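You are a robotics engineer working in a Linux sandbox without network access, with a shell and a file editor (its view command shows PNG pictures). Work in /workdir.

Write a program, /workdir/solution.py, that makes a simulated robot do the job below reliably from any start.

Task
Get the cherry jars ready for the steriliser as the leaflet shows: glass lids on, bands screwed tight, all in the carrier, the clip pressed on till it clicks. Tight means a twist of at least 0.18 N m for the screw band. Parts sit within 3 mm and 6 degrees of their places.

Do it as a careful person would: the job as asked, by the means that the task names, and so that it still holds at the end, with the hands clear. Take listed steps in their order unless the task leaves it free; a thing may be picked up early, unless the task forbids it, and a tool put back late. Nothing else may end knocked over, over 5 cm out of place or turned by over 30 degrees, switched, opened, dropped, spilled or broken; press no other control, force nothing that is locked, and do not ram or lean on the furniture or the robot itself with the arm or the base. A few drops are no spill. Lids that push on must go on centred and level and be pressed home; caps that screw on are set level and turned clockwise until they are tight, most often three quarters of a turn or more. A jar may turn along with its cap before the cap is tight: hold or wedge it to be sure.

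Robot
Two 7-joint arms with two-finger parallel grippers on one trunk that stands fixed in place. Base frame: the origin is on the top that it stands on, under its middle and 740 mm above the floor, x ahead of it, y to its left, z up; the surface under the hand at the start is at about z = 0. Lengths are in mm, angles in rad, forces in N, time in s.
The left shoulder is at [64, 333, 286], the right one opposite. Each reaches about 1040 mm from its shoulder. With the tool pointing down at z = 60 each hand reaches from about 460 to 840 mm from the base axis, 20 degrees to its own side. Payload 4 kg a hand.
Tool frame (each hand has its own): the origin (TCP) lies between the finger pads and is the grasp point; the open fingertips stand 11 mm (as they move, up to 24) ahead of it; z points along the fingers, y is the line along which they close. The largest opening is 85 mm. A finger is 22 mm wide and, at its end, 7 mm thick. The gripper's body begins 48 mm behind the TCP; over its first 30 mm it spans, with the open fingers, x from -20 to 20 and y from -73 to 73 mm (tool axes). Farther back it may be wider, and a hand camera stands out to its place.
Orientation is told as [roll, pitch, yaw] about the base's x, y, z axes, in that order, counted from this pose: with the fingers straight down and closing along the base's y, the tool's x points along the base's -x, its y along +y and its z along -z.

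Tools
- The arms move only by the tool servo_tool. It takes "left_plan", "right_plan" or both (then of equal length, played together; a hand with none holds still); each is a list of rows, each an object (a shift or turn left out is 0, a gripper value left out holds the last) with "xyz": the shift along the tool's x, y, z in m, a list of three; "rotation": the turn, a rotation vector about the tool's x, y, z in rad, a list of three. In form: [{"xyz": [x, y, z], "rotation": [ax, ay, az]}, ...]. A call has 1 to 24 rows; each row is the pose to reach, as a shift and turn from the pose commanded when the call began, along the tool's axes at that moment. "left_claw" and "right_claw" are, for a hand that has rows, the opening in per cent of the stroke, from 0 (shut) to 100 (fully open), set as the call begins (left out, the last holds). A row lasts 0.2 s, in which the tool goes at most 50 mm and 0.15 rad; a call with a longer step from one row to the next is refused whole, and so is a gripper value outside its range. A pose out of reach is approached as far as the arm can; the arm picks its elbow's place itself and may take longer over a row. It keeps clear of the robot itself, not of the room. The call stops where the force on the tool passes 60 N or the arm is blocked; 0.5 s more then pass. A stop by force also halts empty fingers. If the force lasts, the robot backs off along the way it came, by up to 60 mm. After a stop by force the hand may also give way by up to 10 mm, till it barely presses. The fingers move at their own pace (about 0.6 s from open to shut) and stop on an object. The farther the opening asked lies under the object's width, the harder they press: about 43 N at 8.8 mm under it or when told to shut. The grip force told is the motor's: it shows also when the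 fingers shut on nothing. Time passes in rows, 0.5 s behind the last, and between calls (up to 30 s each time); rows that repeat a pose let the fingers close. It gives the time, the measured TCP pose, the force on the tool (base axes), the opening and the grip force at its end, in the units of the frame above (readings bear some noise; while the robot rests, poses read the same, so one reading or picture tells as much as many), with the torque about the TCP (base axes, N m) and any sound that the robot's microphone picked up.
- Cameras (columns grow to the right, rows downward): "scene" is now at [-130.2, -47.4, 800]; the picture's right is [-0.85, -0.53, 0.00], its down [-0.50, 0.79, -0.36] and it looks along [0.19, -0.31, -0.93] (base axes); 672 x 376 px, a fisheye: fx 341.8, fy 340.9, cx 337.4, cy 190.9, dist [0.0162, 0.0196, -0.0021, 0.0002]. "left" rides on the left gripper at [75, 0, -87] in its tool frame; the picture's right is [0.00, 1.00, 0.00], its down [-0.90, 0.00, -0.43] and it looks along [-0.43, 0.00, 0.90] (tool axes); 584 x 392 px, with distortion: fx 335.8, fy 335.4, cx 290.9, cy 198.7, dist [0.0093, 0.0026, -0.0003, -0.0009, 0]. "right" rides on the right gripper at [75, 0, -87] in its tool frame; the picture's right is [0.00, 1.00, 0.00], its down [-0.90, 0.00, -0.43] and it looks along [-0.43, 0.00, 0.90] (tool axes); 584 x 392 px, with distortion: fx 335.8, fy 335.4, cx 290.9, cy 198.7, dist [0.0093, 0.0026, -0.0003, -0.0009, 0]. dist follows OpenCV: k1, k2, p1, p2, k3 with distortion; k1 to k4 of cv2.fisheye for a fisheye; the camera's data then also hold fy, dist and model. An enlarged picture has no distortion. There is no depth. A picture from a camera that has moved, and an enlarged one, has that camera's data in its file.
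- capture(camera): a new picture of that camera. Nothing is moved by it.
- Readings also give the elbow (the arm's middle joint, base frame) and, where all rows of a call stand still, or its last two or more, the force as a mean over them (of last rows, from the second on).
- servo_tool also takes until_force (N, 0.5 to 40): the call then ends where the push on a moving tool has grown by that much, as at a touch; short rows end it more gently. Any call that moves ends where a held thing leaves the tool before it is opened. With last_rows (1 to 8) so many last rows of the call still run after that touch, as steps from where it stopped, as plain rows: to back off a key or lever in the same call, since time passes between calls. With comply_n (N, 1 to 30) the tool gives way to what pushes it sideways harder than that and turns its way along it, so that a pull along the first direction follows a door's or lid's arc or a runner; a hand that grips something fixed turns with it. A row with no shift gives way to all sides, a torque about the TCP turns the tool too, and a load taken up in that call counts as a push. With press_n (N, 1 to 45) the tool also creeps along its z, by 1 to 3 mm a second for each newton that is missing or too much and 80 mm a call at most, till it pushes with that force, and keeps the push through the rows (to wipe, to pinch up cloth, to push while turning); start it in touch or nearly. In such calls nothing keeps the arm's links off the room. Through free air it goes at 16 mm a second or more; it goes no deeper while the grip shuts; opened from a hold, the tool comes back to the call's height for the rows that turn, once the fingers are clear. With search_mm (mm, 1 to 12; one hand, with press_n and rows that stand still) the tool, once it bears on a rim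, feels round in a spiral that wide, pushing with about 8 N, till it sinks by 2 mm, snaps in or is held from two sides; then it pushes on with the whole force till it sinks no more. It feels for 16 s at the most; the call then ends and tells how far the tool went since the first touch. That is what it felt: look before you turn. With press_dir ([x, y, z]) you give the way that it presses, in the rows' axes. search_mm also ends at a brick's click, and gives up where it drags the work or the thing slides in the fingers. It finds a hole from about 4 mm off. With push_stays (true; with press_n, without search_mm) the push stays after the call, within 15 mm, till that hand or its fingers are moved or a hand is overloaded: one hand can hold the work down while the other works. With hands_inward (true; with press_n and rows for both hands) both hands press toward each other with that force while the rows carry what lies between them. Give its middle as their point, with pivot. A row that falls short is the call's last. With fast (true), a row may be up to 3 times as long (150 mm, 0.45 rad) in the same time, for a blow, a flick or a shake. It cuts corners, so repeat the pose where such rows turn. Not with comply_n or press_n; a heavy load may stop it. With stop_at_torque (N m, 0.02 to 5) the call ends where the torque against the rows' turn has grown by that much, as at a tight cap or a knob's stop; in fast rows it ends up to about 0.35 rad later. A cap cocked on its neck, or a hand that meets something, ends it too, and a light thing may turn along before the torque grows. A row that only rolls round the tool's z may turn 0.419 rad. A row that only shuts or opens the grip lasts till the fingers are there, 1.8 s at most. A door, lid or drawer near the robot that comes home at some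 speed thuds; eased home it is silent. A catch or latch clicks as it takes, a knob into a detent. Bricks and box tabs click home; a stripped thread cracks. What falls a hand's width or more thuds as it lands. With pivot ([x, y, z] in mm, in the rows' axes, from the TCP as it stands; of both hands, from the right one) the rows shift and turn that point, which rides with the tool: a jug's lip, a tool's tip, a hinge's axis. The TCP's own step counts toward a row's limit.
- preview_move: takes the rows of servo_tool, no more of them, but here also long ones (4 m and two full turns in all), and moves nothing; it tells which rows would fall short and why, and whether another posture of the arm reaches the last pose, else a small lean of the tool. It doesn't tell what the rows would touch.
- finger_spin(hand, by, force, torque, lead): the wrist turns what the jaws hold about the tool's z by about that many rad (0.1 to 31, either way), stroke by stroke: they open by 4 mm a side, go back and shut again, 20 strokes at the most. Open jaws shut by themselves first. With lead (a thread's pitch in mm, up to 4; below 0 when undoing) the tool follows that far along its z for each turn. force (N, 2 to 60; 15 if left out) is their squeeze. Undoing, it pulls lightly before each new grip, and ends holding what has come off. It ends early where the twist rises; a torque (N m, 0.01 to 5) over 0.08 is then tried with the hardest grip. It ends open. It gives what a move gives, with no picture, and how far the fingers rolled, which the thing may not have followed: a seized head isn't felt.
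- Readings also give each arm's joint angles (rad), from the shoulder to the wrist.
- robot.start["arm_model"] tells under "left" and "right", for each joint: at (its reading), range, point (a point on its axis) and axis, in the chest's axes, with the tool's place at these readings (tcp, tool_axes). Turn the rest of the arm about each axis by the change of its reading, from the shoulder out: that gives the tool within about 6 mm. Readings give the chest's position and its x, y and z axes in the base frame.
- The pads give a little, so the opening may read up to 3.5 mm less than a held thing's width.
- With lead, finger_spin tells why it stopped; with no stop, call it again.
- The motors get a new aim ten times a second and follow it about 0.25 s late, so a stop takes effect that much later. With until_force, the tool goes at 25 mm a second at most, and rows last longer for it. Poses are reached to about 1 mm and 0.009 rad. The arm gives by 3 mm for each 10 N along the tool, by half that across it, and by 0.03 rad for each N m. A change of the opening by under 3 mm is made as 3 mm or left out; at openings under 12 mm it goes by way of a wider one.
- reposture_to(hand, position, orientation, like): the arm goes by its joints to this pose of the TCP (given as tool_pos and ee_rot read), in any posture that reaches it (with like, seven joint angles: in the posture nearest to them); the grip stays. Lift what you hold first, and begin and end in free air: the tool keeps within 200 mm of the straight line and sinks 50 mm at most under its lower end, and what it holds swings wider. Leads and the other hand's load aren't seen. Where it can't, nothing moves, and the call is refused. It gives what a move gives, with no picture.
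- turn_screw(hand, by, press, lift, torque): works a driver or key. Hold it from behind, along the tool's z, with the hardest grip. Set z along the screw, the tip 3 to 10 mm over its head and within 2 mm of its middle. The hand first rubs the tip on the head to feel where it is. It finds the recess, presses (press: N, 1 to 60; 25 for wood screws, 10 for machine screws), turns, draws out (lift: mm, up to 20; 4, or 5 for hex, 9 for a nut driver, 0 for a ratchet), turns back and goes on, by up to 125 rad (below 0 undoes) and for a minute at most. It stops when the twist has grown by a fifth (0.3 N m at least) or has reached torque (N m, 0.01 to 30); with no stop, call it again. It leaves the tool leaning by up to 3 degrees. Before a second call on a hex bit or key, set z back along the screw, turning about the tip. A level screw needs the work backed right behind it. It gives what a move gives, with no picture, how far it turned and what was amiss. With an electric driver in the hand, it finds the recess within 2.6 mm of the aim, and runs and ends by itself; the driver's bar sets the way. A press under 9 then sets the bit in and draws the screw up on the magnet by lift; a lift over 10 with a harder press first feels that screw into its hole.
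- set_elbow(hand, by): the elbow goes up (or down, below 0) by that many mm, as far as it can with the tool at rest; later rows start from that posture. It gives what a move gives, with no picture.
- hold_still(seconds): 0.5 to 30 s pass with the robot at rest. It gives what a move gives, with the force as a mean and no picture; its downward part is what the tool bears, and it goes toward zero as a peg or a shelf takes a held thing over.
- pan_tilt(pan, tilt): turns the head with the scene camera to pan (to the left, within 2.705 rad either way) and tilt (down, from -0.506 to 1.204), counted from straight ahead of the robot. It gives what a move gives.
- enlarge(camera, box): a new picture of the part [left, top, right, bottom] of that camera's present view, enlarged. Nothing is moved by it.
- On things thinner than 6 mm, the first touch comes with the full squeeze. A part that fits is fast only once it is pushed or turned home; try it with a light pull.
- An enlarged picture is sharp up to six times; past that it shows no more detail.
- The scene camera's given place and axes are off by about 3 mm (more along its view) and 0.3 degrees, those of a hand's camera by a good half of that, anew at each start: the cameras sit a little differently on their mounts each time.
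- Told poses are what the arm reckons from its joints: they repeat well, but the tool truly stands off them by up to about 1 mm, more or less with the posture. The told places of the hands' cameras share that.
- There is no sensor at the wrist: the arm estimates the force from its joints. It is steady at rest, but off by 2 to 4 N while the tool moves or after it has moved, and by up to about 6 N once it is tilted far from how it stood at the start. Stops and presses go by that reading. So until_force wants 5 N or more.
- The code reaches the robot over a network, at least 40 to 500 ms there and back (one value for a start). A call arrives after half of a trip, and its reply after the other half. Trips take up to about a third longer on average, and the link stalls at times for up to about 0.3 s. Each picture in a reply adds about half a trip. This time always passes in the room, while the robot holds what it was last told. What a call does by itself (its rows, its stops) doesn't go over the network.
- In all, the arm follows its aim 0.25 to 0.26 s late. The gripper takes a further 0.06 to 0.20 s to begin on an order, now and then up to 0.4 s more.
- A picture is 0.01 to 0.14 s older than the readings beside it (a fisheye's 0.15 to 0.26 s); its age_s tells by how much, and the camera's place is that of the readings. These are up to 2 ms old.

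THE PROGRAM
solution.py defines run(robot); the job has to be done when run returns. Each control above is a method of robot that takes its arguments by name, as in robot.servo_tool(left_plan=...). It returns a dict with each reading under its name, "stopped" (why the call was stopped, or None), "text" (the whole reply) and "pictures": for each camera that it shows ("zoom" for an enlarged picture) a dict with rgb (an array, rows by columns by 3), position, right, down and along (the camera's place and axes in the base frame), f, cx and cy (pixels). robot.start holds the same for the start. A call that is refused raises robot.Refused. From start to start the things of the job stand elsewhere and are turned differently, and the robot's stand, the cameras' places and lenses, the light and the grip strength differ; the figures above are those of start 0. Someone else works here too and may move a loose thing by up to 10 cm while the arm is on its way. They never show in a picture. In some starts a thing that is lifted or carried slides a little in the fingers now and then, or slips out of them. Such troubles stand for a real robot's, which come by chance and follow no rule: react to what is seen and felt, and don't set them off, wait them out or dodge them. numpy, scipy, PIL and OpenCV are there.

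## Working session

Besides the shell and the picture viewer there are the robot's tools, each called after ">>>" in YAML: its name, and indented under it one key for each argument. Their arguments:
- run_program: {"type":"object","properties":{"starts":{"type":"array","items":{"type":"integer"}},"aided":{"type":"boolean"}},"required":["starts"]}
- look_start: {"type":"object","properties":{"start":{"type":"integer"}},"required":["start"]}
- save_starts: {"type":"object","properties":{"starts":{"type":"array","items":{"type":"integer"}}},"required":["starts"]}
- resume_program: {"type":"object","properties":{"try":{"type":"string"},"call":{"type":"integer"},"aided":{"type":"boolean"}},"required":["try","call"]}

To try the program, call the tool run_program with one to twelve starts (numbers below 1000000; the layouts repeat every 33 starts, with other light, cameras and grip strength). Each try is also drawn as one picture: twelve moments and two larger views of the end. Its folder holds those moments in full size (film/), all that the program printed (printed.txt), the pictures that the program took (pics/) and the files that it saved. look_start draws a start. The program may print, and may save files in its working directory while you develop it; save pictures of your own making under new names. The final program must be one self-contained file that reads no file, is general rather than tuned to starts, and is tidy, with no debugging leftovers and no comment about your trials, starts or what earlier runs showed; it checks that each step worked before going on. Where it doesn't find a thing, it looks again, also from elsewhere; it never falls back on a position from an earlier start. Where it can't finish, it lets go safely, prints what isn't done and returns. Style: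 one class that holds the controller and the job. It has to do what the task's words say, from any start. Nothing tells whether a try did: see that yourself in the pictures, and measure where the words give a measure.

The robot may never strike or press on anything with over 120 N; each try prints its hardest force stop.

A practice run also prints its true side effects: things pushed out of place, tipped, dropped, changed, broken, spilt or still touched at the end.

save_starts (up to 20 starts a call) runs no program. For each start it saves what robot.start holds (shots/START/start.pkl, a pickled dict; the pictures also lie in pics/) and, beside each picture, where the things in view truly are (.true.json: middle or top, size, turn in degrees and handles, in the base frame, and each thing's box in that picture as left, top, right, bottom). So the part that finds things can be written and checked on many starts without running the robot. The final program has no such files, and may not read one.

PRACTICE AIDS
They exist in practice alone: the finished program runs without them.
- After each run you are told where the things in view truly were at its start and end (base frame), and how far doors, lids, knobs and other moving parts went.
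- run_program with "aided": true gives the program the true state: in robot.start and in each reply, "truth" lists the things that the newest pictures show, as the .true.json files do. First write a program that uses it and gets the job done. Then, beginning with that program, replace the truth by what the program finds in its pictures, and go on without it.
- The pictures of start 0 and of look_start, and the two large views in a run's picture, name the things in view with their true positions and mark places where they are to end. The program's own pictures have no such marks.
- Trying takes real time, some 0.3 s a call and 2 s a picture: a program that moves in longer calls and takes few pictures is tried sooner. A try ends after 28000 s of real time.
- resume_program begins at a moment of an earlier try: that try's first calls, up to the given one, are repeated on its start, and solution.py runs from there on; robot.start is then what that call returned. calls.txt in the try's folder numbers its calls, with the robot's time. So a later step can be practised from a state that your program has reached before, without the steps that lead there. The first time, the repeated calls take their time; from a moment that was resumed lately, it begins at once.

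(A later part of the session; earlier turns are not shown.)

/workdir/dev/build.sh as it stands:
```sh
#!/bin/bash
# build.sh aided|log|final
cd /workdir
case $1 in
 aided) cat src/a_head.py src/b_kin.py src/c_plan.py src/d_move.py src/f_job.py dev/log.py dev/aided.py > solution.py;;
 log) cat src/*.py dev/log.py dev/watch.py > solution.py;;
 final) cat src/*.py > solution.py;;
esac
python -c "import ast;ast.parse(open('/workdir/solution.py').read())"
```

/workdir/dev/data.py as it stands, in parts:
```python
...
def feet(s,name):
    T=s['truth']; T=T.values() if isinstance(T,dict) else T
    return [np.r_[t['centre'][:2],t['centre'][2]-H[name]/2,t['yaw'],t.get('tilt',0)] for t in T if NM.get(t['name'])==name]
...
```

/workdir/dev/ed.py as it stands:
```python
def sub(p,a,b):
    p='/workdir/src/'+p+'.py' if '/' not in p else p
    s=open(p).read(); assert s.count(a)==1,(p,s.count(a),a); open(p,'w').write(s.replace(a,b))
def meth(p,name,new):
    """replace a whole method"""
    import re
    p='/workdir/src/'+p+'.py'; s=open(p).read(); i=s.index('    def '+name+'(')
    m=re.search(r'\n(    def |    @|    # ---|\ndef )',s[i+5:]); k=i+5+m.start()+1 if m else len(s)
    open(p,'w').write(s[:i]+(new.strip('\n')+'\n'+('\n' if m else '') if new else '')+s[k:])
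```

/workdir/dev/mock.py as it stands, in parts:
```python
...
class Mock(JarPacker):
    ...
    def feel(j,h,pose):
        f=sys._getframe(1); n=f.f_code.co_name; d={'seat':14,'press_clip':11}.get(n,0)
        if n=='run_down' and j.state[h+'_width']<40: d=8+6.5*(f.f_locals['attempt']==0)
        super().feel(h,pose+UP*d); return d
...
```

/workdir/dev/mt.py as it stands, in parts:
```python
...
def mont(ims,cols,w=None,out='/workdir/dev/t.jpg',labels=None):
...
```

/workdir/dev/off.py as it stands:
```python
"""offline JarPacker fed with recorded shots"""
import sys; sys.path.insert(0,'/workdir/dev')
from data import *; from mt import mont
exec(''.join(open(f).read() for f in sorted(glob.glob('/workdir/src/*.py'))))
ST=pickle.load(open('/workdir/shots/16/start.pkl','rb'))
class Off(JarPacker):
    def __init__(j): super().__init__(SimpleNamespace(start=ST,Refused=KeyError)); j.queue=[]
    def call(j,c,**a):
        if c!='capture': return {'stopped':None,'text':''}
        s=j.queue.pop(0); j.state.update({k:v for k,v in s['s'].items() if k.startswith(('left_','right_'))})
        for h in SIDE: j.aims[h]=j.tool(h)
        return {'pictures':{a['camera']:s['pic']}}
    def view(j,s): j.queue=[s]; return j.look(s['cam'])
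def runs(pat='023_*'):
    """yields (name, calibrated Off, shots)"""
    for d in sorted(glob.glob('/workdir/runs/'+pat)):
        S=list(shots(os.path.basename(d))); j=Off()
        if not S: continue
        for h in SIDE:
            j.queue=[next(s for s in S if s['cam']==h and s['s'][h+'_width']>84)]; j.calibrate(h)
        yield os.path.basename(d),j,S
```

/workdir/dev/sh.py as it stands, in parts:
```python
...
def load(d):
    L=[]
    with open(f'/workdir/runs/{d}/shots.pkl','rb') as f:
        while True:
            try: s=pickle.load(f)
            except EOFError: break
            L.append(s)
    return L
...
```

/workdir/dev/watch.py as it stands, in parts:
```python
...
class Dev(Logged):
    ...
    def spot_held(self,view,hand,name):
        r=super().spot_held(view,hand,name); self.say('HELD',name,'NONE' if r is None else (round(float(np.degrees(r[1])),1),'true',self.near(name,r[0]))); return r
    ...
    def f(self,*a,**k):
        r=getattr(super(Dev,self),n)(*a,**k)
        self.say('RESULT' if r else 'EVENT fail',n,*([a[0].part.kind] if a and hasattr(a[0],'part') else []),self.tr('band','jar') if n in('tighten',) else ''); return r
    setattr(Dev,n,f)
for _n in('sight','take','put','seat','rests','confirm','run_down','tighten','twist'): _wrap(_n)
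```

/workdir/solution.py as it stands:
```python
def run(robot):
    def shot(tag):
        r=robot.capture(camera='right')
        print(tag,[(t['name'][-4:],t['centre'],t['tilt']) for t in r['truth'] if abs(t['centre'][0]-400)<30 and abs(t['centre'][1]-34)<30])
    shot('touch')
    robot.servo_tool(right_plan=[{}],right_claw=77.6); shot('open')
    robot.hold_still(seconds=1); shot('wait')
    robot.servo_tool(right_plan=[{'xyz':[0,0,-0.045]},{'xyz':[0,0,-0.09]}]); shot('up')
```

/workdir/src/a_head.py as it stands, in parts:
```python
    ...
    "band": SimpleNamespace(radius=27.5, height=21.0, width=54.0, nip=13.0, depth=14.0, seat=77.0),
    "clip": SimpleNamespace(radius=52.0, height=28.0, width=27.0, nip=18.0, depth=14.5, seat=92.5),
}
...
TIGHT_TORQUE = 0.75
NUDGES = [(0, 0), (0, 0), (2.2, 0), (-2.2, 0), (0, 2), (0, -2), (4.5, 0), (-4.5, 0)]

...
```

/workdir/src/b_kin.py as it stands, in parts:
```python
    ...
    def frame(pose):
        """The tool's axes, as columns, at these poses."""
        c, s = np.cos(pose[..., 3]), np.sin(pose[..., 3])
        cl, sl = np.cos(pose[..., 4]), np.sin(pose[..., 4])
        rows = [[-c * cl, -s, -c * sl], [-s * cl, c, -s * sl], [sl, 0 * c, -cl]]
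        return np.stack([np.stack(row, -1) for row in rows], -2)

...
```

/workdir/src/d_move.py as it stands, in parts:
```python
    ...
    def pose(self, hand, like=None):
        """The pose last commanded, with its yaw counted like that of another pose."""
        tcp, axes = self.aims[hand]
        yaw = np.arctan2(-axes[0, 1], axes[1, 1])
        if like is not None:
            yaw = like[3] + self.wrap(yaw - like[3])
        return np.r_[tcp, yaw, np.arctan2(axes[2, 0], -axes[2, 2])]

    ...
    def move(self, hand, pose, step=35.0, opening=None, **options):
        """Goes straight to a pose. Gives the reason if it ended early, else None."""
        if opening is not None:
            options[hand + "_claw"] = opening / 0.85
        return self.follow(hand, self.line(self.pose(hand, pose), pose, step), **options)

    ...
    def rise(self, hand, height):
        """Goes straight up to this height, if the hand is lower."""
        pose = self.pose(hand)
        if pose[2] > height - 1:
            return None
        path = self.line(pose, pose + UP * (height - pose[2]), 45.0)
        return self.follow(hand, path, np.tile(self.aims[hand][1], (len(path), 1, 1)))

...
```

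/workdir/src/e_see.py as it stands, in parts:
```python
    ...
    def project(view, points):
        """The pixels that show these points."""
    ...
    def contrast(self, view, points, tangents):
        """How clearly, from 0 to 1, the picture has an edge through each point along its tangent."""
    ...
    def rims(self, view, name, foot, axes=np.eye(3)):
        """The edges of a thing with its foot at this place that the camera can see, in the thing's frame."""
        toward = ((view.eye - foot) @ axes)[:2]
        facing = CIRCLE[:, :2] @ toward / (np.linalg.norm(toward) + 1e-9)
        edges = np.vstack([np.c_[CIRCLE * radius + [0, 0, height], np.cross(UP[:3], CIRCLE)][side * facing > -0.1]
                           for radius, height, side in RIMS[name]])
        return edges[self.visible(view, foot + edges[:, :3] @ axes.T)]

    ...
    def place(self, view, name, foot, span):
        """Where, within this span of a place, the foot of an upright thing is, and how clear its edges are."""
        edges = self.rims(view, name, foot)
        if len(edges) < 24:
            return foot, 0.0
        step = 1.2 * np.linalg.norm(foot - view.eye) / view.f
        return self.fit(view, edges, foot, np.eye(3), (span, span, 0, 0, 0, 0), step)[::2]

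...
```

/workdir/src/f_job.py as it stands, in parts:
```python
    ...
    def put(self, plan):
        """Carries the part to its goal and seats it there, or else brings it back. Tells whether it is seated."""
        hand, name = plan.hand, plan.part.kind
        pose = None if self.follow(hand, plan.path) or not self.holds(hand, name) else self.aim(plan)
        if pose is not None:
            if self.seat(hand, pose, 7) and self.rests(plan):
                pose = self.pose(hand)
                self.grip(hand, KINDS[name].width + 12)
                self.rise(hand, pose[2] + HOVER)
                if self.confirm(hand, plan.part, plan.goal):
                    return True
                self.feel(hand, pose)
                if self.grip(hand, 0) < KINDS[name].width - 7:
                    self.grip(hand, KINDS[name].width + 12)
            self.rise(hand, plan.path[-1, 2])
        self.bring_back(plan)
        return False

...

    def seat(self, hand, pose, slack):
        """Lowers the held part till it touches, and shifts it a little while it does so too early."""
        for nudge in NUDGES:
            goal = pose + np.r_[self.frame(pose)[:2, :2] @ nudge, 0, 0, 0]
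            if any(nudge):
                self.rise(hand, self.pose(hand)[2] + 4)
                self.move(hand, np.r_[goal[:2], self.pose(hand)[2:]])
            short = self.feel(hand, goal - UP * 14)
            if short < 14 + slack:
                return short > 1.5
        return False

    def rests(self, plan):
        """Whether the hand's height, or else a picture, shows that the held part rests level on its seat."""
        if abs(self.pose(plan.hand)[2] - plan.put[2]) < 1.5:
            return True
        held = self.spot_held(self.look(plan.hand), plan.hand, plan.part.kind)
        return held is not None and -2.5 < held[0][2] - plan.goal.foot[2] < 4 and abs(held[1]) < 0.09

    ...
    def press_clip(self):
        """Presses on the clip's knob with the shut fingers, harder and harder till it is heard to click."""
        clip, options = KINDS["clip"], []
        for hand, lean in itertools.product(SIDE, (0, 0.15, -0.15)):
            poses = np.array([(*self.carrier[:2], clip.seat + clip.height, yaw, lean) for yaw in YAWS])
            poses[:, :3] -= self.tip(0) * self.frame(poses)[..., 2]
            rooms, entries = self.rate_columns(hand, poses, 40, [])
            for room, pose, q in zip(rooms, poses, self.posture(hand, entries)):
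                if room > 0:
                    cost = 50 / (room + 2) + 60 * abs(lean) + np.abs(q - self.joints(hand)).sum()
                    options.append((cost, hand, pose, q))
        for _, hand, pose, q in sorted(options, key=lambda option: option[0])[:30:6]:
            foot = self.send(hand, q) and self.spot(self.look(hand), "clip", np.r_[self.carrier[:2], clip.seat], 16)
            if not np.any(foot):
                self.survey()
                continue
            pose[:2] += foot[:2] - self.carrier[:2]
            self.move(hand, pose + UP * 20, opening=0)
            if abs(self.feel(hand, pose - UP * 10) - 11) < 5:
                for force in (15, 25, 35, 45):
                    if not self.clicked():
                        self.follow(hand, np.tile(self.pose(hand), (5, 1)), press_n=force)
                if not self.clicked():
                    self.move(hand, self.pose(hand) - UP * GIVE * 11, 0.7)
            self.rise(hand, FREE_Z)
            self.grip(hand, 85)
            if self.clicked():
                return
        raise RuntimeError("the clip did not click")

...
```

>>> resume_program:
  try: "035_start168"
  call: 185
  aided: true

```text
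start 168: the program ran to its end; ended at 350 s after 7 calls; force stops 0; side effects: none; picture: runs/039_start168/film.png
truly, at the start (base frame, mm): jar carrier middle [352.0, 43.0, 57.0], turned -102.0 degrees; cherry jar middle [223.0, 223.0, 39.0], turned 12.0 degrees; glass lid middle [218.0, -115.0, 7.0], turned 26.0 degrees; cherry jar middle [241.0, 363.0, 39.0], turned -112.0 degrees; glass lid middle [370.0, -296.0, 7.0], turned 26.0 degrees; cherry jar middle [421.0, 238.0, 39.0], turned 104.0 degrees; glass lid middle [259.0, -303.0, 7.0], turned 57.0 degrees; screw band middle [330.0, 234.0, 11.0], turned 40.0 degrees; screw band middle [78.0, -164.0, 11.0], turned 106.0 degrees; screw band middle [497.0, -299.0, 11.0], turned -99.0 degrees; spring clip middle [457.0, -150.0, 14.0], turned -108.0 degrees; jar leaflet middle [624.0, 98.0, 133.0], turned -81.0 degrees
truly, at the end (base frame, mm): jar carrier middle [352.0, 43.0, 57.0], turned -102.0 degrees; cherry jar middle [400.0, 34.0, 43.0], turned -14.0 degrees; glass lid middle [321.0, 8.0, 83.0], turned 41.0 degrees; cherry jar middle [319.0, 8.0, 43.0], turned -156.0 degrees; glass lid middle [400.0, 34.0, 83.0], turned 73.0 degrees; cherry jar middle [338.0, 88.0, 43.0], turned 94.0 degrees; glass lid middle [337.0, 88.0, 83.0], turned 90.0 degrees; screw band middle [338.0, 88.0, 88.0], turned 11.0 degrees; screw band middle [319.0, 8.0, 88.0], turned 139.0 degrees; screw band middle [383.0, 37.0, 87.0], turned -71.0 degrees; spring clip middle [457.0, -150.0, 14.0], turned -108.0 degrees; jar leaflet middle [624.0, 98.0, 133.0], turned -81.0 degrees; domed lid middle [236.0, 675.0, 18.0], turned -79.0 degrees; knurled nut middle [100.0, 639.0, 6.0], turned -79.0 degrees
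touch [(' jar', [399.0, 34.0, 43.0], 0), (' lid', [400.0, 34.0, 83.0], 0), ('band', [401.0, 34.0, 92.0], 3)]
open [(' jar', [400.0, 34.0, 43.0], 0), (' lid', [400.0, 34.0, 83.0], 0), ('band', [383.0, 37.0, 87.0], 49)]
wait [(' jar', [400.0, 34.0, 43.0], 0), (' lid', [400.0, 34.0, 83.0], 0), ('band', [383.0, 37.0, 87.0], 49)]
up [(' jar', [400.0, 34.0, 43.0], 0), (' lid', [400.0, 34.0, 83.0], 0), ('band', [383.0, 37.0, 87.0], 49)]
```

```bash
cd /workdir && bash dev/build.sh log && python - <<'E'
import sys; sys.path.insert(0,'dev')
from data import *
for run,ns in(('037_start223',(138,142)),('037_start250',(577,581))):
  for s in load(run):
    p=s['s']['right_tool_pos']
    if s['n'] in ns: print(s['n'],p,[(t['name'][-4:],t['centre'],t['yaw'],t['tilt']) for t in s['truth'] if np.hypot(t['centre'][0]-p[0],t['centre'][1]-p[1])<35])
E
grep -h "feel<seat<put" runs/03[567]_*/log.txt | grep -E "w 5[34]" | sed -E 's/.*\} \[[^,]*, [^,]*, ([0-9.]*)\] \[[^,]*, ([^,]*),.*F (\[[^]]*\]).*/\1 \2 \3/' | sort -n | tail -14
```

```text
138 [266.0, -58.3, 194.5] [(' jar', [277.0, -39.0, 43.0], -60.0, 0), (' lid', [277.0, -40.0, 83.0], 85.0, 0), ('band', [266.0, -58.0, 178.0], 47.0, 0)]
142 [276.2, -41.6, 107.2] [(' jar', [276.0, -41.0, 47.0], -60.0, 0), (' lid', [276.0, -42.0, 87.0], 84.0, 0), ('band', [276.0, -41.0, 91.0], 47.0, 0)]
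577 [145.5, 227.5, 194.2] [(' jar', [144.0, 223.0, 43.0], 152.0, 0), (' lid', [145.0, 222.0, 83.0], 66.0, 0), ('band', [145.0, 230.0, 177.0], -158.0, 0)]
581 [145.6, 217.6, 107.4] [(' jar', [144.0, 222.0, 47.0], 152.0, 2), (' lid', [145.0, 221.0, 87.0], 65.0, 2), ('band', [145.0, 220.0, 91.0], -158.0, 2)]
104.6 -0.002 [0.9, 1.8, 0.9]
104.6 -0.002 [1.5, -1.6, 1.5]
104.6 -0.337 [0.1, 0.8, 1.3]
104.7 -0.003 [-0.5, 0.9, 1.6]
104.7 -0.003 [0.0, 1.3, 3.2]
104.7 0.0 [1.4, -0.4, -0.8]
104.7 0.002 [-0.6, -2.4, 1.3]
104.7 0.332 [-0.7, 1.2, 2.9]
104.8 0.17 [0.8, 1.5, 0.8]
104.9 -0.174 [0.9, 0.3, 0.4]
105.1 0.0 [-0.9, 0.6, -0.8]
107.2 -0.003 [-1.9, -0.9, -1.4]
107.4 -0.174 [0.1, 1.7, -5.3]
108.6 -0.001 [0.3, 0.0, -0.2]
```

```bash
cd /workdir && cat > /tmp/e4.py <<'E'
import sys; sys.path.insert(0,'/workdir/dev')
from ed import *
meth('f_job','rests','')
sub('f_job','if self.seat(hand, pose, 7) and self.rests(plan):','if self.seat(hand, pose, 2.8):')
meth('f_job','seat','''
    def seat(self, hand, pose, slack):
        """Lowers the held part till it touches, and shifts it a little while it does so too early.

        Where no small shift lets it sink, it has slid in the fingers, and more slack is allowed.
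        """
        for tries, nudge in enumerate(NUDGES):
            goal = pose + np.r_[self.frame(pose)[:2, :2] @ nudge, 0, 0, 0]
            if tries > 1:
                self.rise(hand, self.pose(hand)[2] + 4)
                self.move(hand, np.r_[goal[:2], self.pose(hand)[2:]])
            early = self.feel(hand, goal - UP * 14) - 14
            if early < slack or tries > 5 and early < 7:
                return early > -12.5
        return False
''')
sub('a_head','(0, 2), (0, -2), (4.5, 0)','(0, 2), (0, -2), (0, 0), (4.5, 0)')
sub('a_head','seat=92.5','seat=93.7')
sub('f_job','pose - UP * 10) - 11) < 5','pose - UP * 10) - 10) < 5')
sub('/workdir/dev/watch.py',"'seat','rests',","'seat',")
E
python /tmp/e4.py
cat > /tmp/lid.py <<'E'
import sys,time; sys.path.insert(0,'/workdir/dev')
from off import *
D=[]
for pat in('026_*','032_*','035_*','036_*','037_*'):
  for name,j,S in runs(pat):
    for s in S:
        if not s['who'].startswith('look<aim') or not s['truth']: continue
        h=s['cam']; tcp=np.array(s['s'][h+'_tool_pos'])
        if not 52.4<s['s'][h+'_width']<55: continue
        T=[f for f in feet(s,'lid') if abs(f[2]-76)<2 and np.linalg.norm(f[:2]-tcp[:2])<58]; B=[f for f in feet(s,'band') if f[2]>120]
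        if not T or not B: continue
        ft=min(T,key=lambda f:np.linalg.norm(f[:2]-tcp[:2]))[:3]; jar=min(feet(s,'jar'),key=lambda f:np.linalg.norm(f[:2]-ft[:2]))
        ft[:2]=(ft[:2]+jar[:2])/2
        v=j.view(s); hd=j.spot_held(v,h,'band')
        if hd is None: continue
        px=j.project(v,ft+[0,0,10]).astype(int); x0,y0=max(px[0]-90,0),max(px[1]-90,0)
        v.slopes=[a[y0:y0+180,x0:x0+180].copy() for a in v.slopes]; v.rgb=v.rgb[y0:y0+180,x0:x0+180].copy(); v.cx-=x0; v.cy-=y0; v.shows=None
        D.append((name[-3:],s['n'],v,ft,B[0][:3]-hd[0]))
pickle.dump(D,open('/tmp/lids.pkl','wb')); print(len(D))
E
time python /tmp/lid.py
cat > /tmp/lid2.py <<'E'
import sys,time; sys.path.insert(0,'/workdir/dev')
from off import *
np.set_printoptions(suppress=True,linewidth=220,precision=2)
D=pickle.load(open('/tmp/lids.pkl','rb')); j=Off()
def ev(M,show=False):
    RIMS['x']=M; R=[]
    for nm,n,v,ft,he in D:
        tw=(v.eye-ft)[:2]; tw/=np.linalg.norm(tw); f,c=j.place(v,'x',j.place(v,'x',ft+[2,-2,0],9)[0],1); e=(f-ft)[:2]; R.append((c,e@tw,e@[-tw[1],tw[0]],(e+he[:2])@tw,(e+he[:2])@[-tw[1],tw[0]]))
    R=np.array(R); print(M,'con',np.quantile(R[:,0],[0,.5]),'along',np.quantile(R[:,1],[0,.05,.5,.95,1]),'net',np.quantile(R[:,3],[0,.05,.5,.95,1]),'sd',R[:,1:].std(0)); return R
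if __name__=='__main__':
    R=ev(RIMS['lid']); ims=[];lab=[]
    for i in list(np.argsort(-abs(R[:,1]))[:8]):
        nm,n,v,ft,he=D[i]; im=cv2.resize(v.rgb[30:150,30:150],None,fx=3,fy=3,interpolation=cv2.INTER_CUBIC); RIMS['x']=RIMS['lid']
        for p in j.project(v,ft+j.rims(v,'x',ft)[::2,:3]): cv2.circle(im,tuple(((p-30)*3+1).round().astype(int)),1,(0,255,0),-1)
        ims.append(im); lab.append(f'{nm} {n} {R[i,1]:.1f} {R[i,0]:.2f}')
    mont(ims,4,360,labels=lab)
E
python /tmp/lid2.py
```

```text
104
[(23, 11.8, -1), (23.2, 8.3, 1)] con [0.   0.62] along [-2.74 -1.47 -0.09  2.17  4.92] net [-3.38 -1.93 -0.95  1.65  4.77] sd [1.25 0.68 1.31 0.57]
real	0m56.731s
user	0m55.782s
sys	0m2.399s
```

View /workdir/dev/t.jpg

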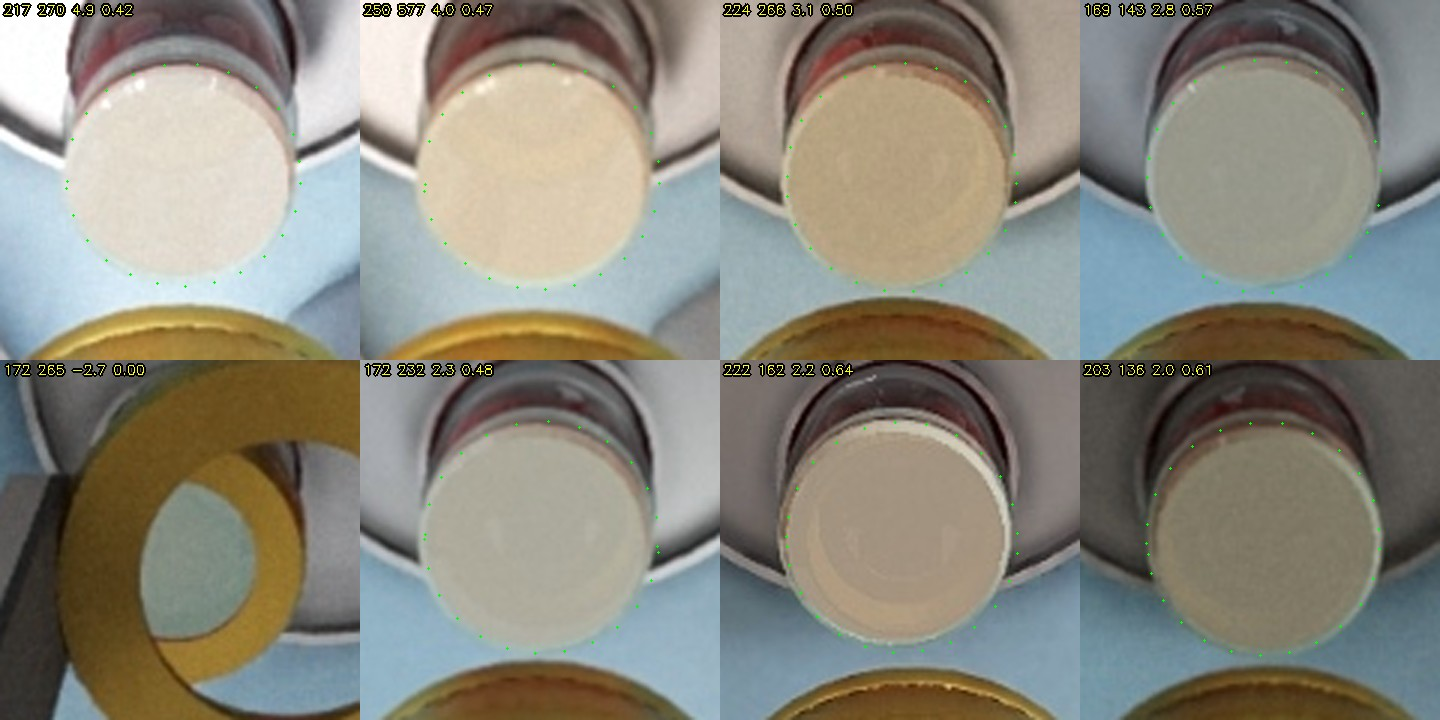

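```bash
cd /workdir && cat > /tmp/lid3.py <<'E'
import sys; sys.path.insert(0,'/tmp')
from lid2 import *
import lid2
D[:]=[d for d in D if (d[0],d[1])!=('172',265)]
# mean contrast profile on the near and far side
for side,r in((1,23),(-1,23),(-1,22)):
    out=[]
    for z in np.arange(-26,18,1.):
        c=[]
        for nm,n,v,ft,he in D:
            tw=(v.eye-ft)[:2]; tw/=np.linalg.norm(tw); m=side*CIRCLE[:,:2]@tw>0.6
            c.append(j.contrast(v,ft+CIRCLE[m]*r+[0,0,z],np.cross([0,0,1],CIRCLE[m])).mean())
        out.append(f'{z:.0f}:{np.mean(c):.2f}')
    print(side,r,*out[0 if side>0 else 30:])
ev(RIMS['lid'])
ev([(23,11.8,-1),(23.2,8.3,1),(23.1,-8.3,1)])
ev([(23,11.8,-1),(23,11.8,-1),(23.2,8.3,1),(23.1,-8.3,1)])
ev([(22.5,12.5,-1),(23.2,7,1),(23.1,-8.3,1)])
ev([(22.5,12.5,-1),(23.2,6,1)])
ev([(22.5,12.5,-1)])
E
python /tmp/lid3.py
```

```text
1 23 -26:0.44 -25:0.44 -24:0.44 -23:0.44 -22:0.45 -21:0.45 -20:0.45 -19:0.47 -18:0.48 -17:0.50 -16:0.52 -15:0.54 -14:0.56 -13:0.58 -12:0.60 -11:0.61 -10:0.62 -9:0.62 -8:0.62 -7:0.61 -6:0.59 -5:0.57 -4:0.55 -3:0.53 -2:0.52 -1:0.51 0:0.51 1:0.51 2:0.51 3:0.51 4:0.51 5:0.52 6:0.53 7:0.55 8:0.56 9:0.56 10:0.55 11:0.55 12:0.54 13:0.53 14:0.52 15:0.51 16:0.50 17:0.48
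-1 23 4:0.22 5:0.26 6:0.30 7:0.36 8:0.42 9:0.48 10:0.52 11:0.55 12:0.56 13:0.54 14:0.50 15:0.45 16:0.40 17:0.38
-1 22 4:0.13 5:0.16 6:0.18 7:0.22 8:0.26 9:0.31 10:0.37 11:0.43 12:0.49 13:0.53 14:0.56 15:0.55 16:0.52 17:0.48
[(23, 11.8, -1), (23.2, 8.3, 1)] con [0.   0.63] along [-1.91 -1.46 -0.08  2.18  4.92] net [-2.99 -1.93 -0.94  1.65  4.77] sd [1.22 0.68 1.28 0.56]
[(23, 11.8, -1), (23.2, 8.3, 1), (23.1, -8.3, 1)] con [0.   0.61] along [-1.89 -1.22  0.14  9.07 11.1 ] net [-2.69 -1.61 -0.77  8.88 10.64] sd [2.52 0.67 2.67 0.55]
[(23, 11.8, -1), (23, 11.8, -1), (23.2, 8.3, 1), (23.1, -8.3, 1)] con [0.  0.6] along [-1.89 -1.48  0.    1.29  3.01] net [-2.77 -1.65 -0.84  0.33  1.32] sd [0.78 0.68 0.7  0.55]
[(22.5, 12.5, -1), (23.2, 7, 1), (23.1, -8.3, 1)] con [0.  0.6] along [-1.98 -1.41 -0.04  9.31 11.2 ] net [-2.89 -1.79 -0.87  9.36 10.74] sd [2.73 0.69 2.9  0.58]
[(22.5, 12.5, -1), (23.2, 6, 1)] con [0.   0.62] along [-2.34 -1.9  -0.51  1.79  4.27] net [-3.42 -2.38 -1.33  1.34  4.12] sd [1.21 0.71 1.28 0.61]
[(22.5, 12.5, -1)] con [0.   0.59] along [-6.38 -2.04 -0.31  0.78  2.11] net [-6.53 -2.71 -1.21  0.21  1.32] sd [1.08 0.92 1.05 0.84]
```

```bash
cd /workdir && wc -l src/*.py && cat dev/build.sh
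```

```text
  154 src/a_head.py
  159 src/b_kin.py
  272 src/c_plan.py
  135 src/d_move.py
  243 src/e_see.py
  157 src/e_survey.py
  325 src/f_job.py
 1445 total
#!/bin/bash
# build.sh aided|log|final
cd /workdir
case $1 in
 aided) cat src/a_head.py src/b_kin.py src/c_plan.py src/d_move.py src/f_job.py dev/log.py dev/aided.py > solution.py;;
 log) cat src/*.py dev/log.py dev/watch.py > solution.py;;
 final) cat src/*.py > solution.py;;
esac
python -c "import ast;ast.parse(open('/workdir/solution.py').read())"
```

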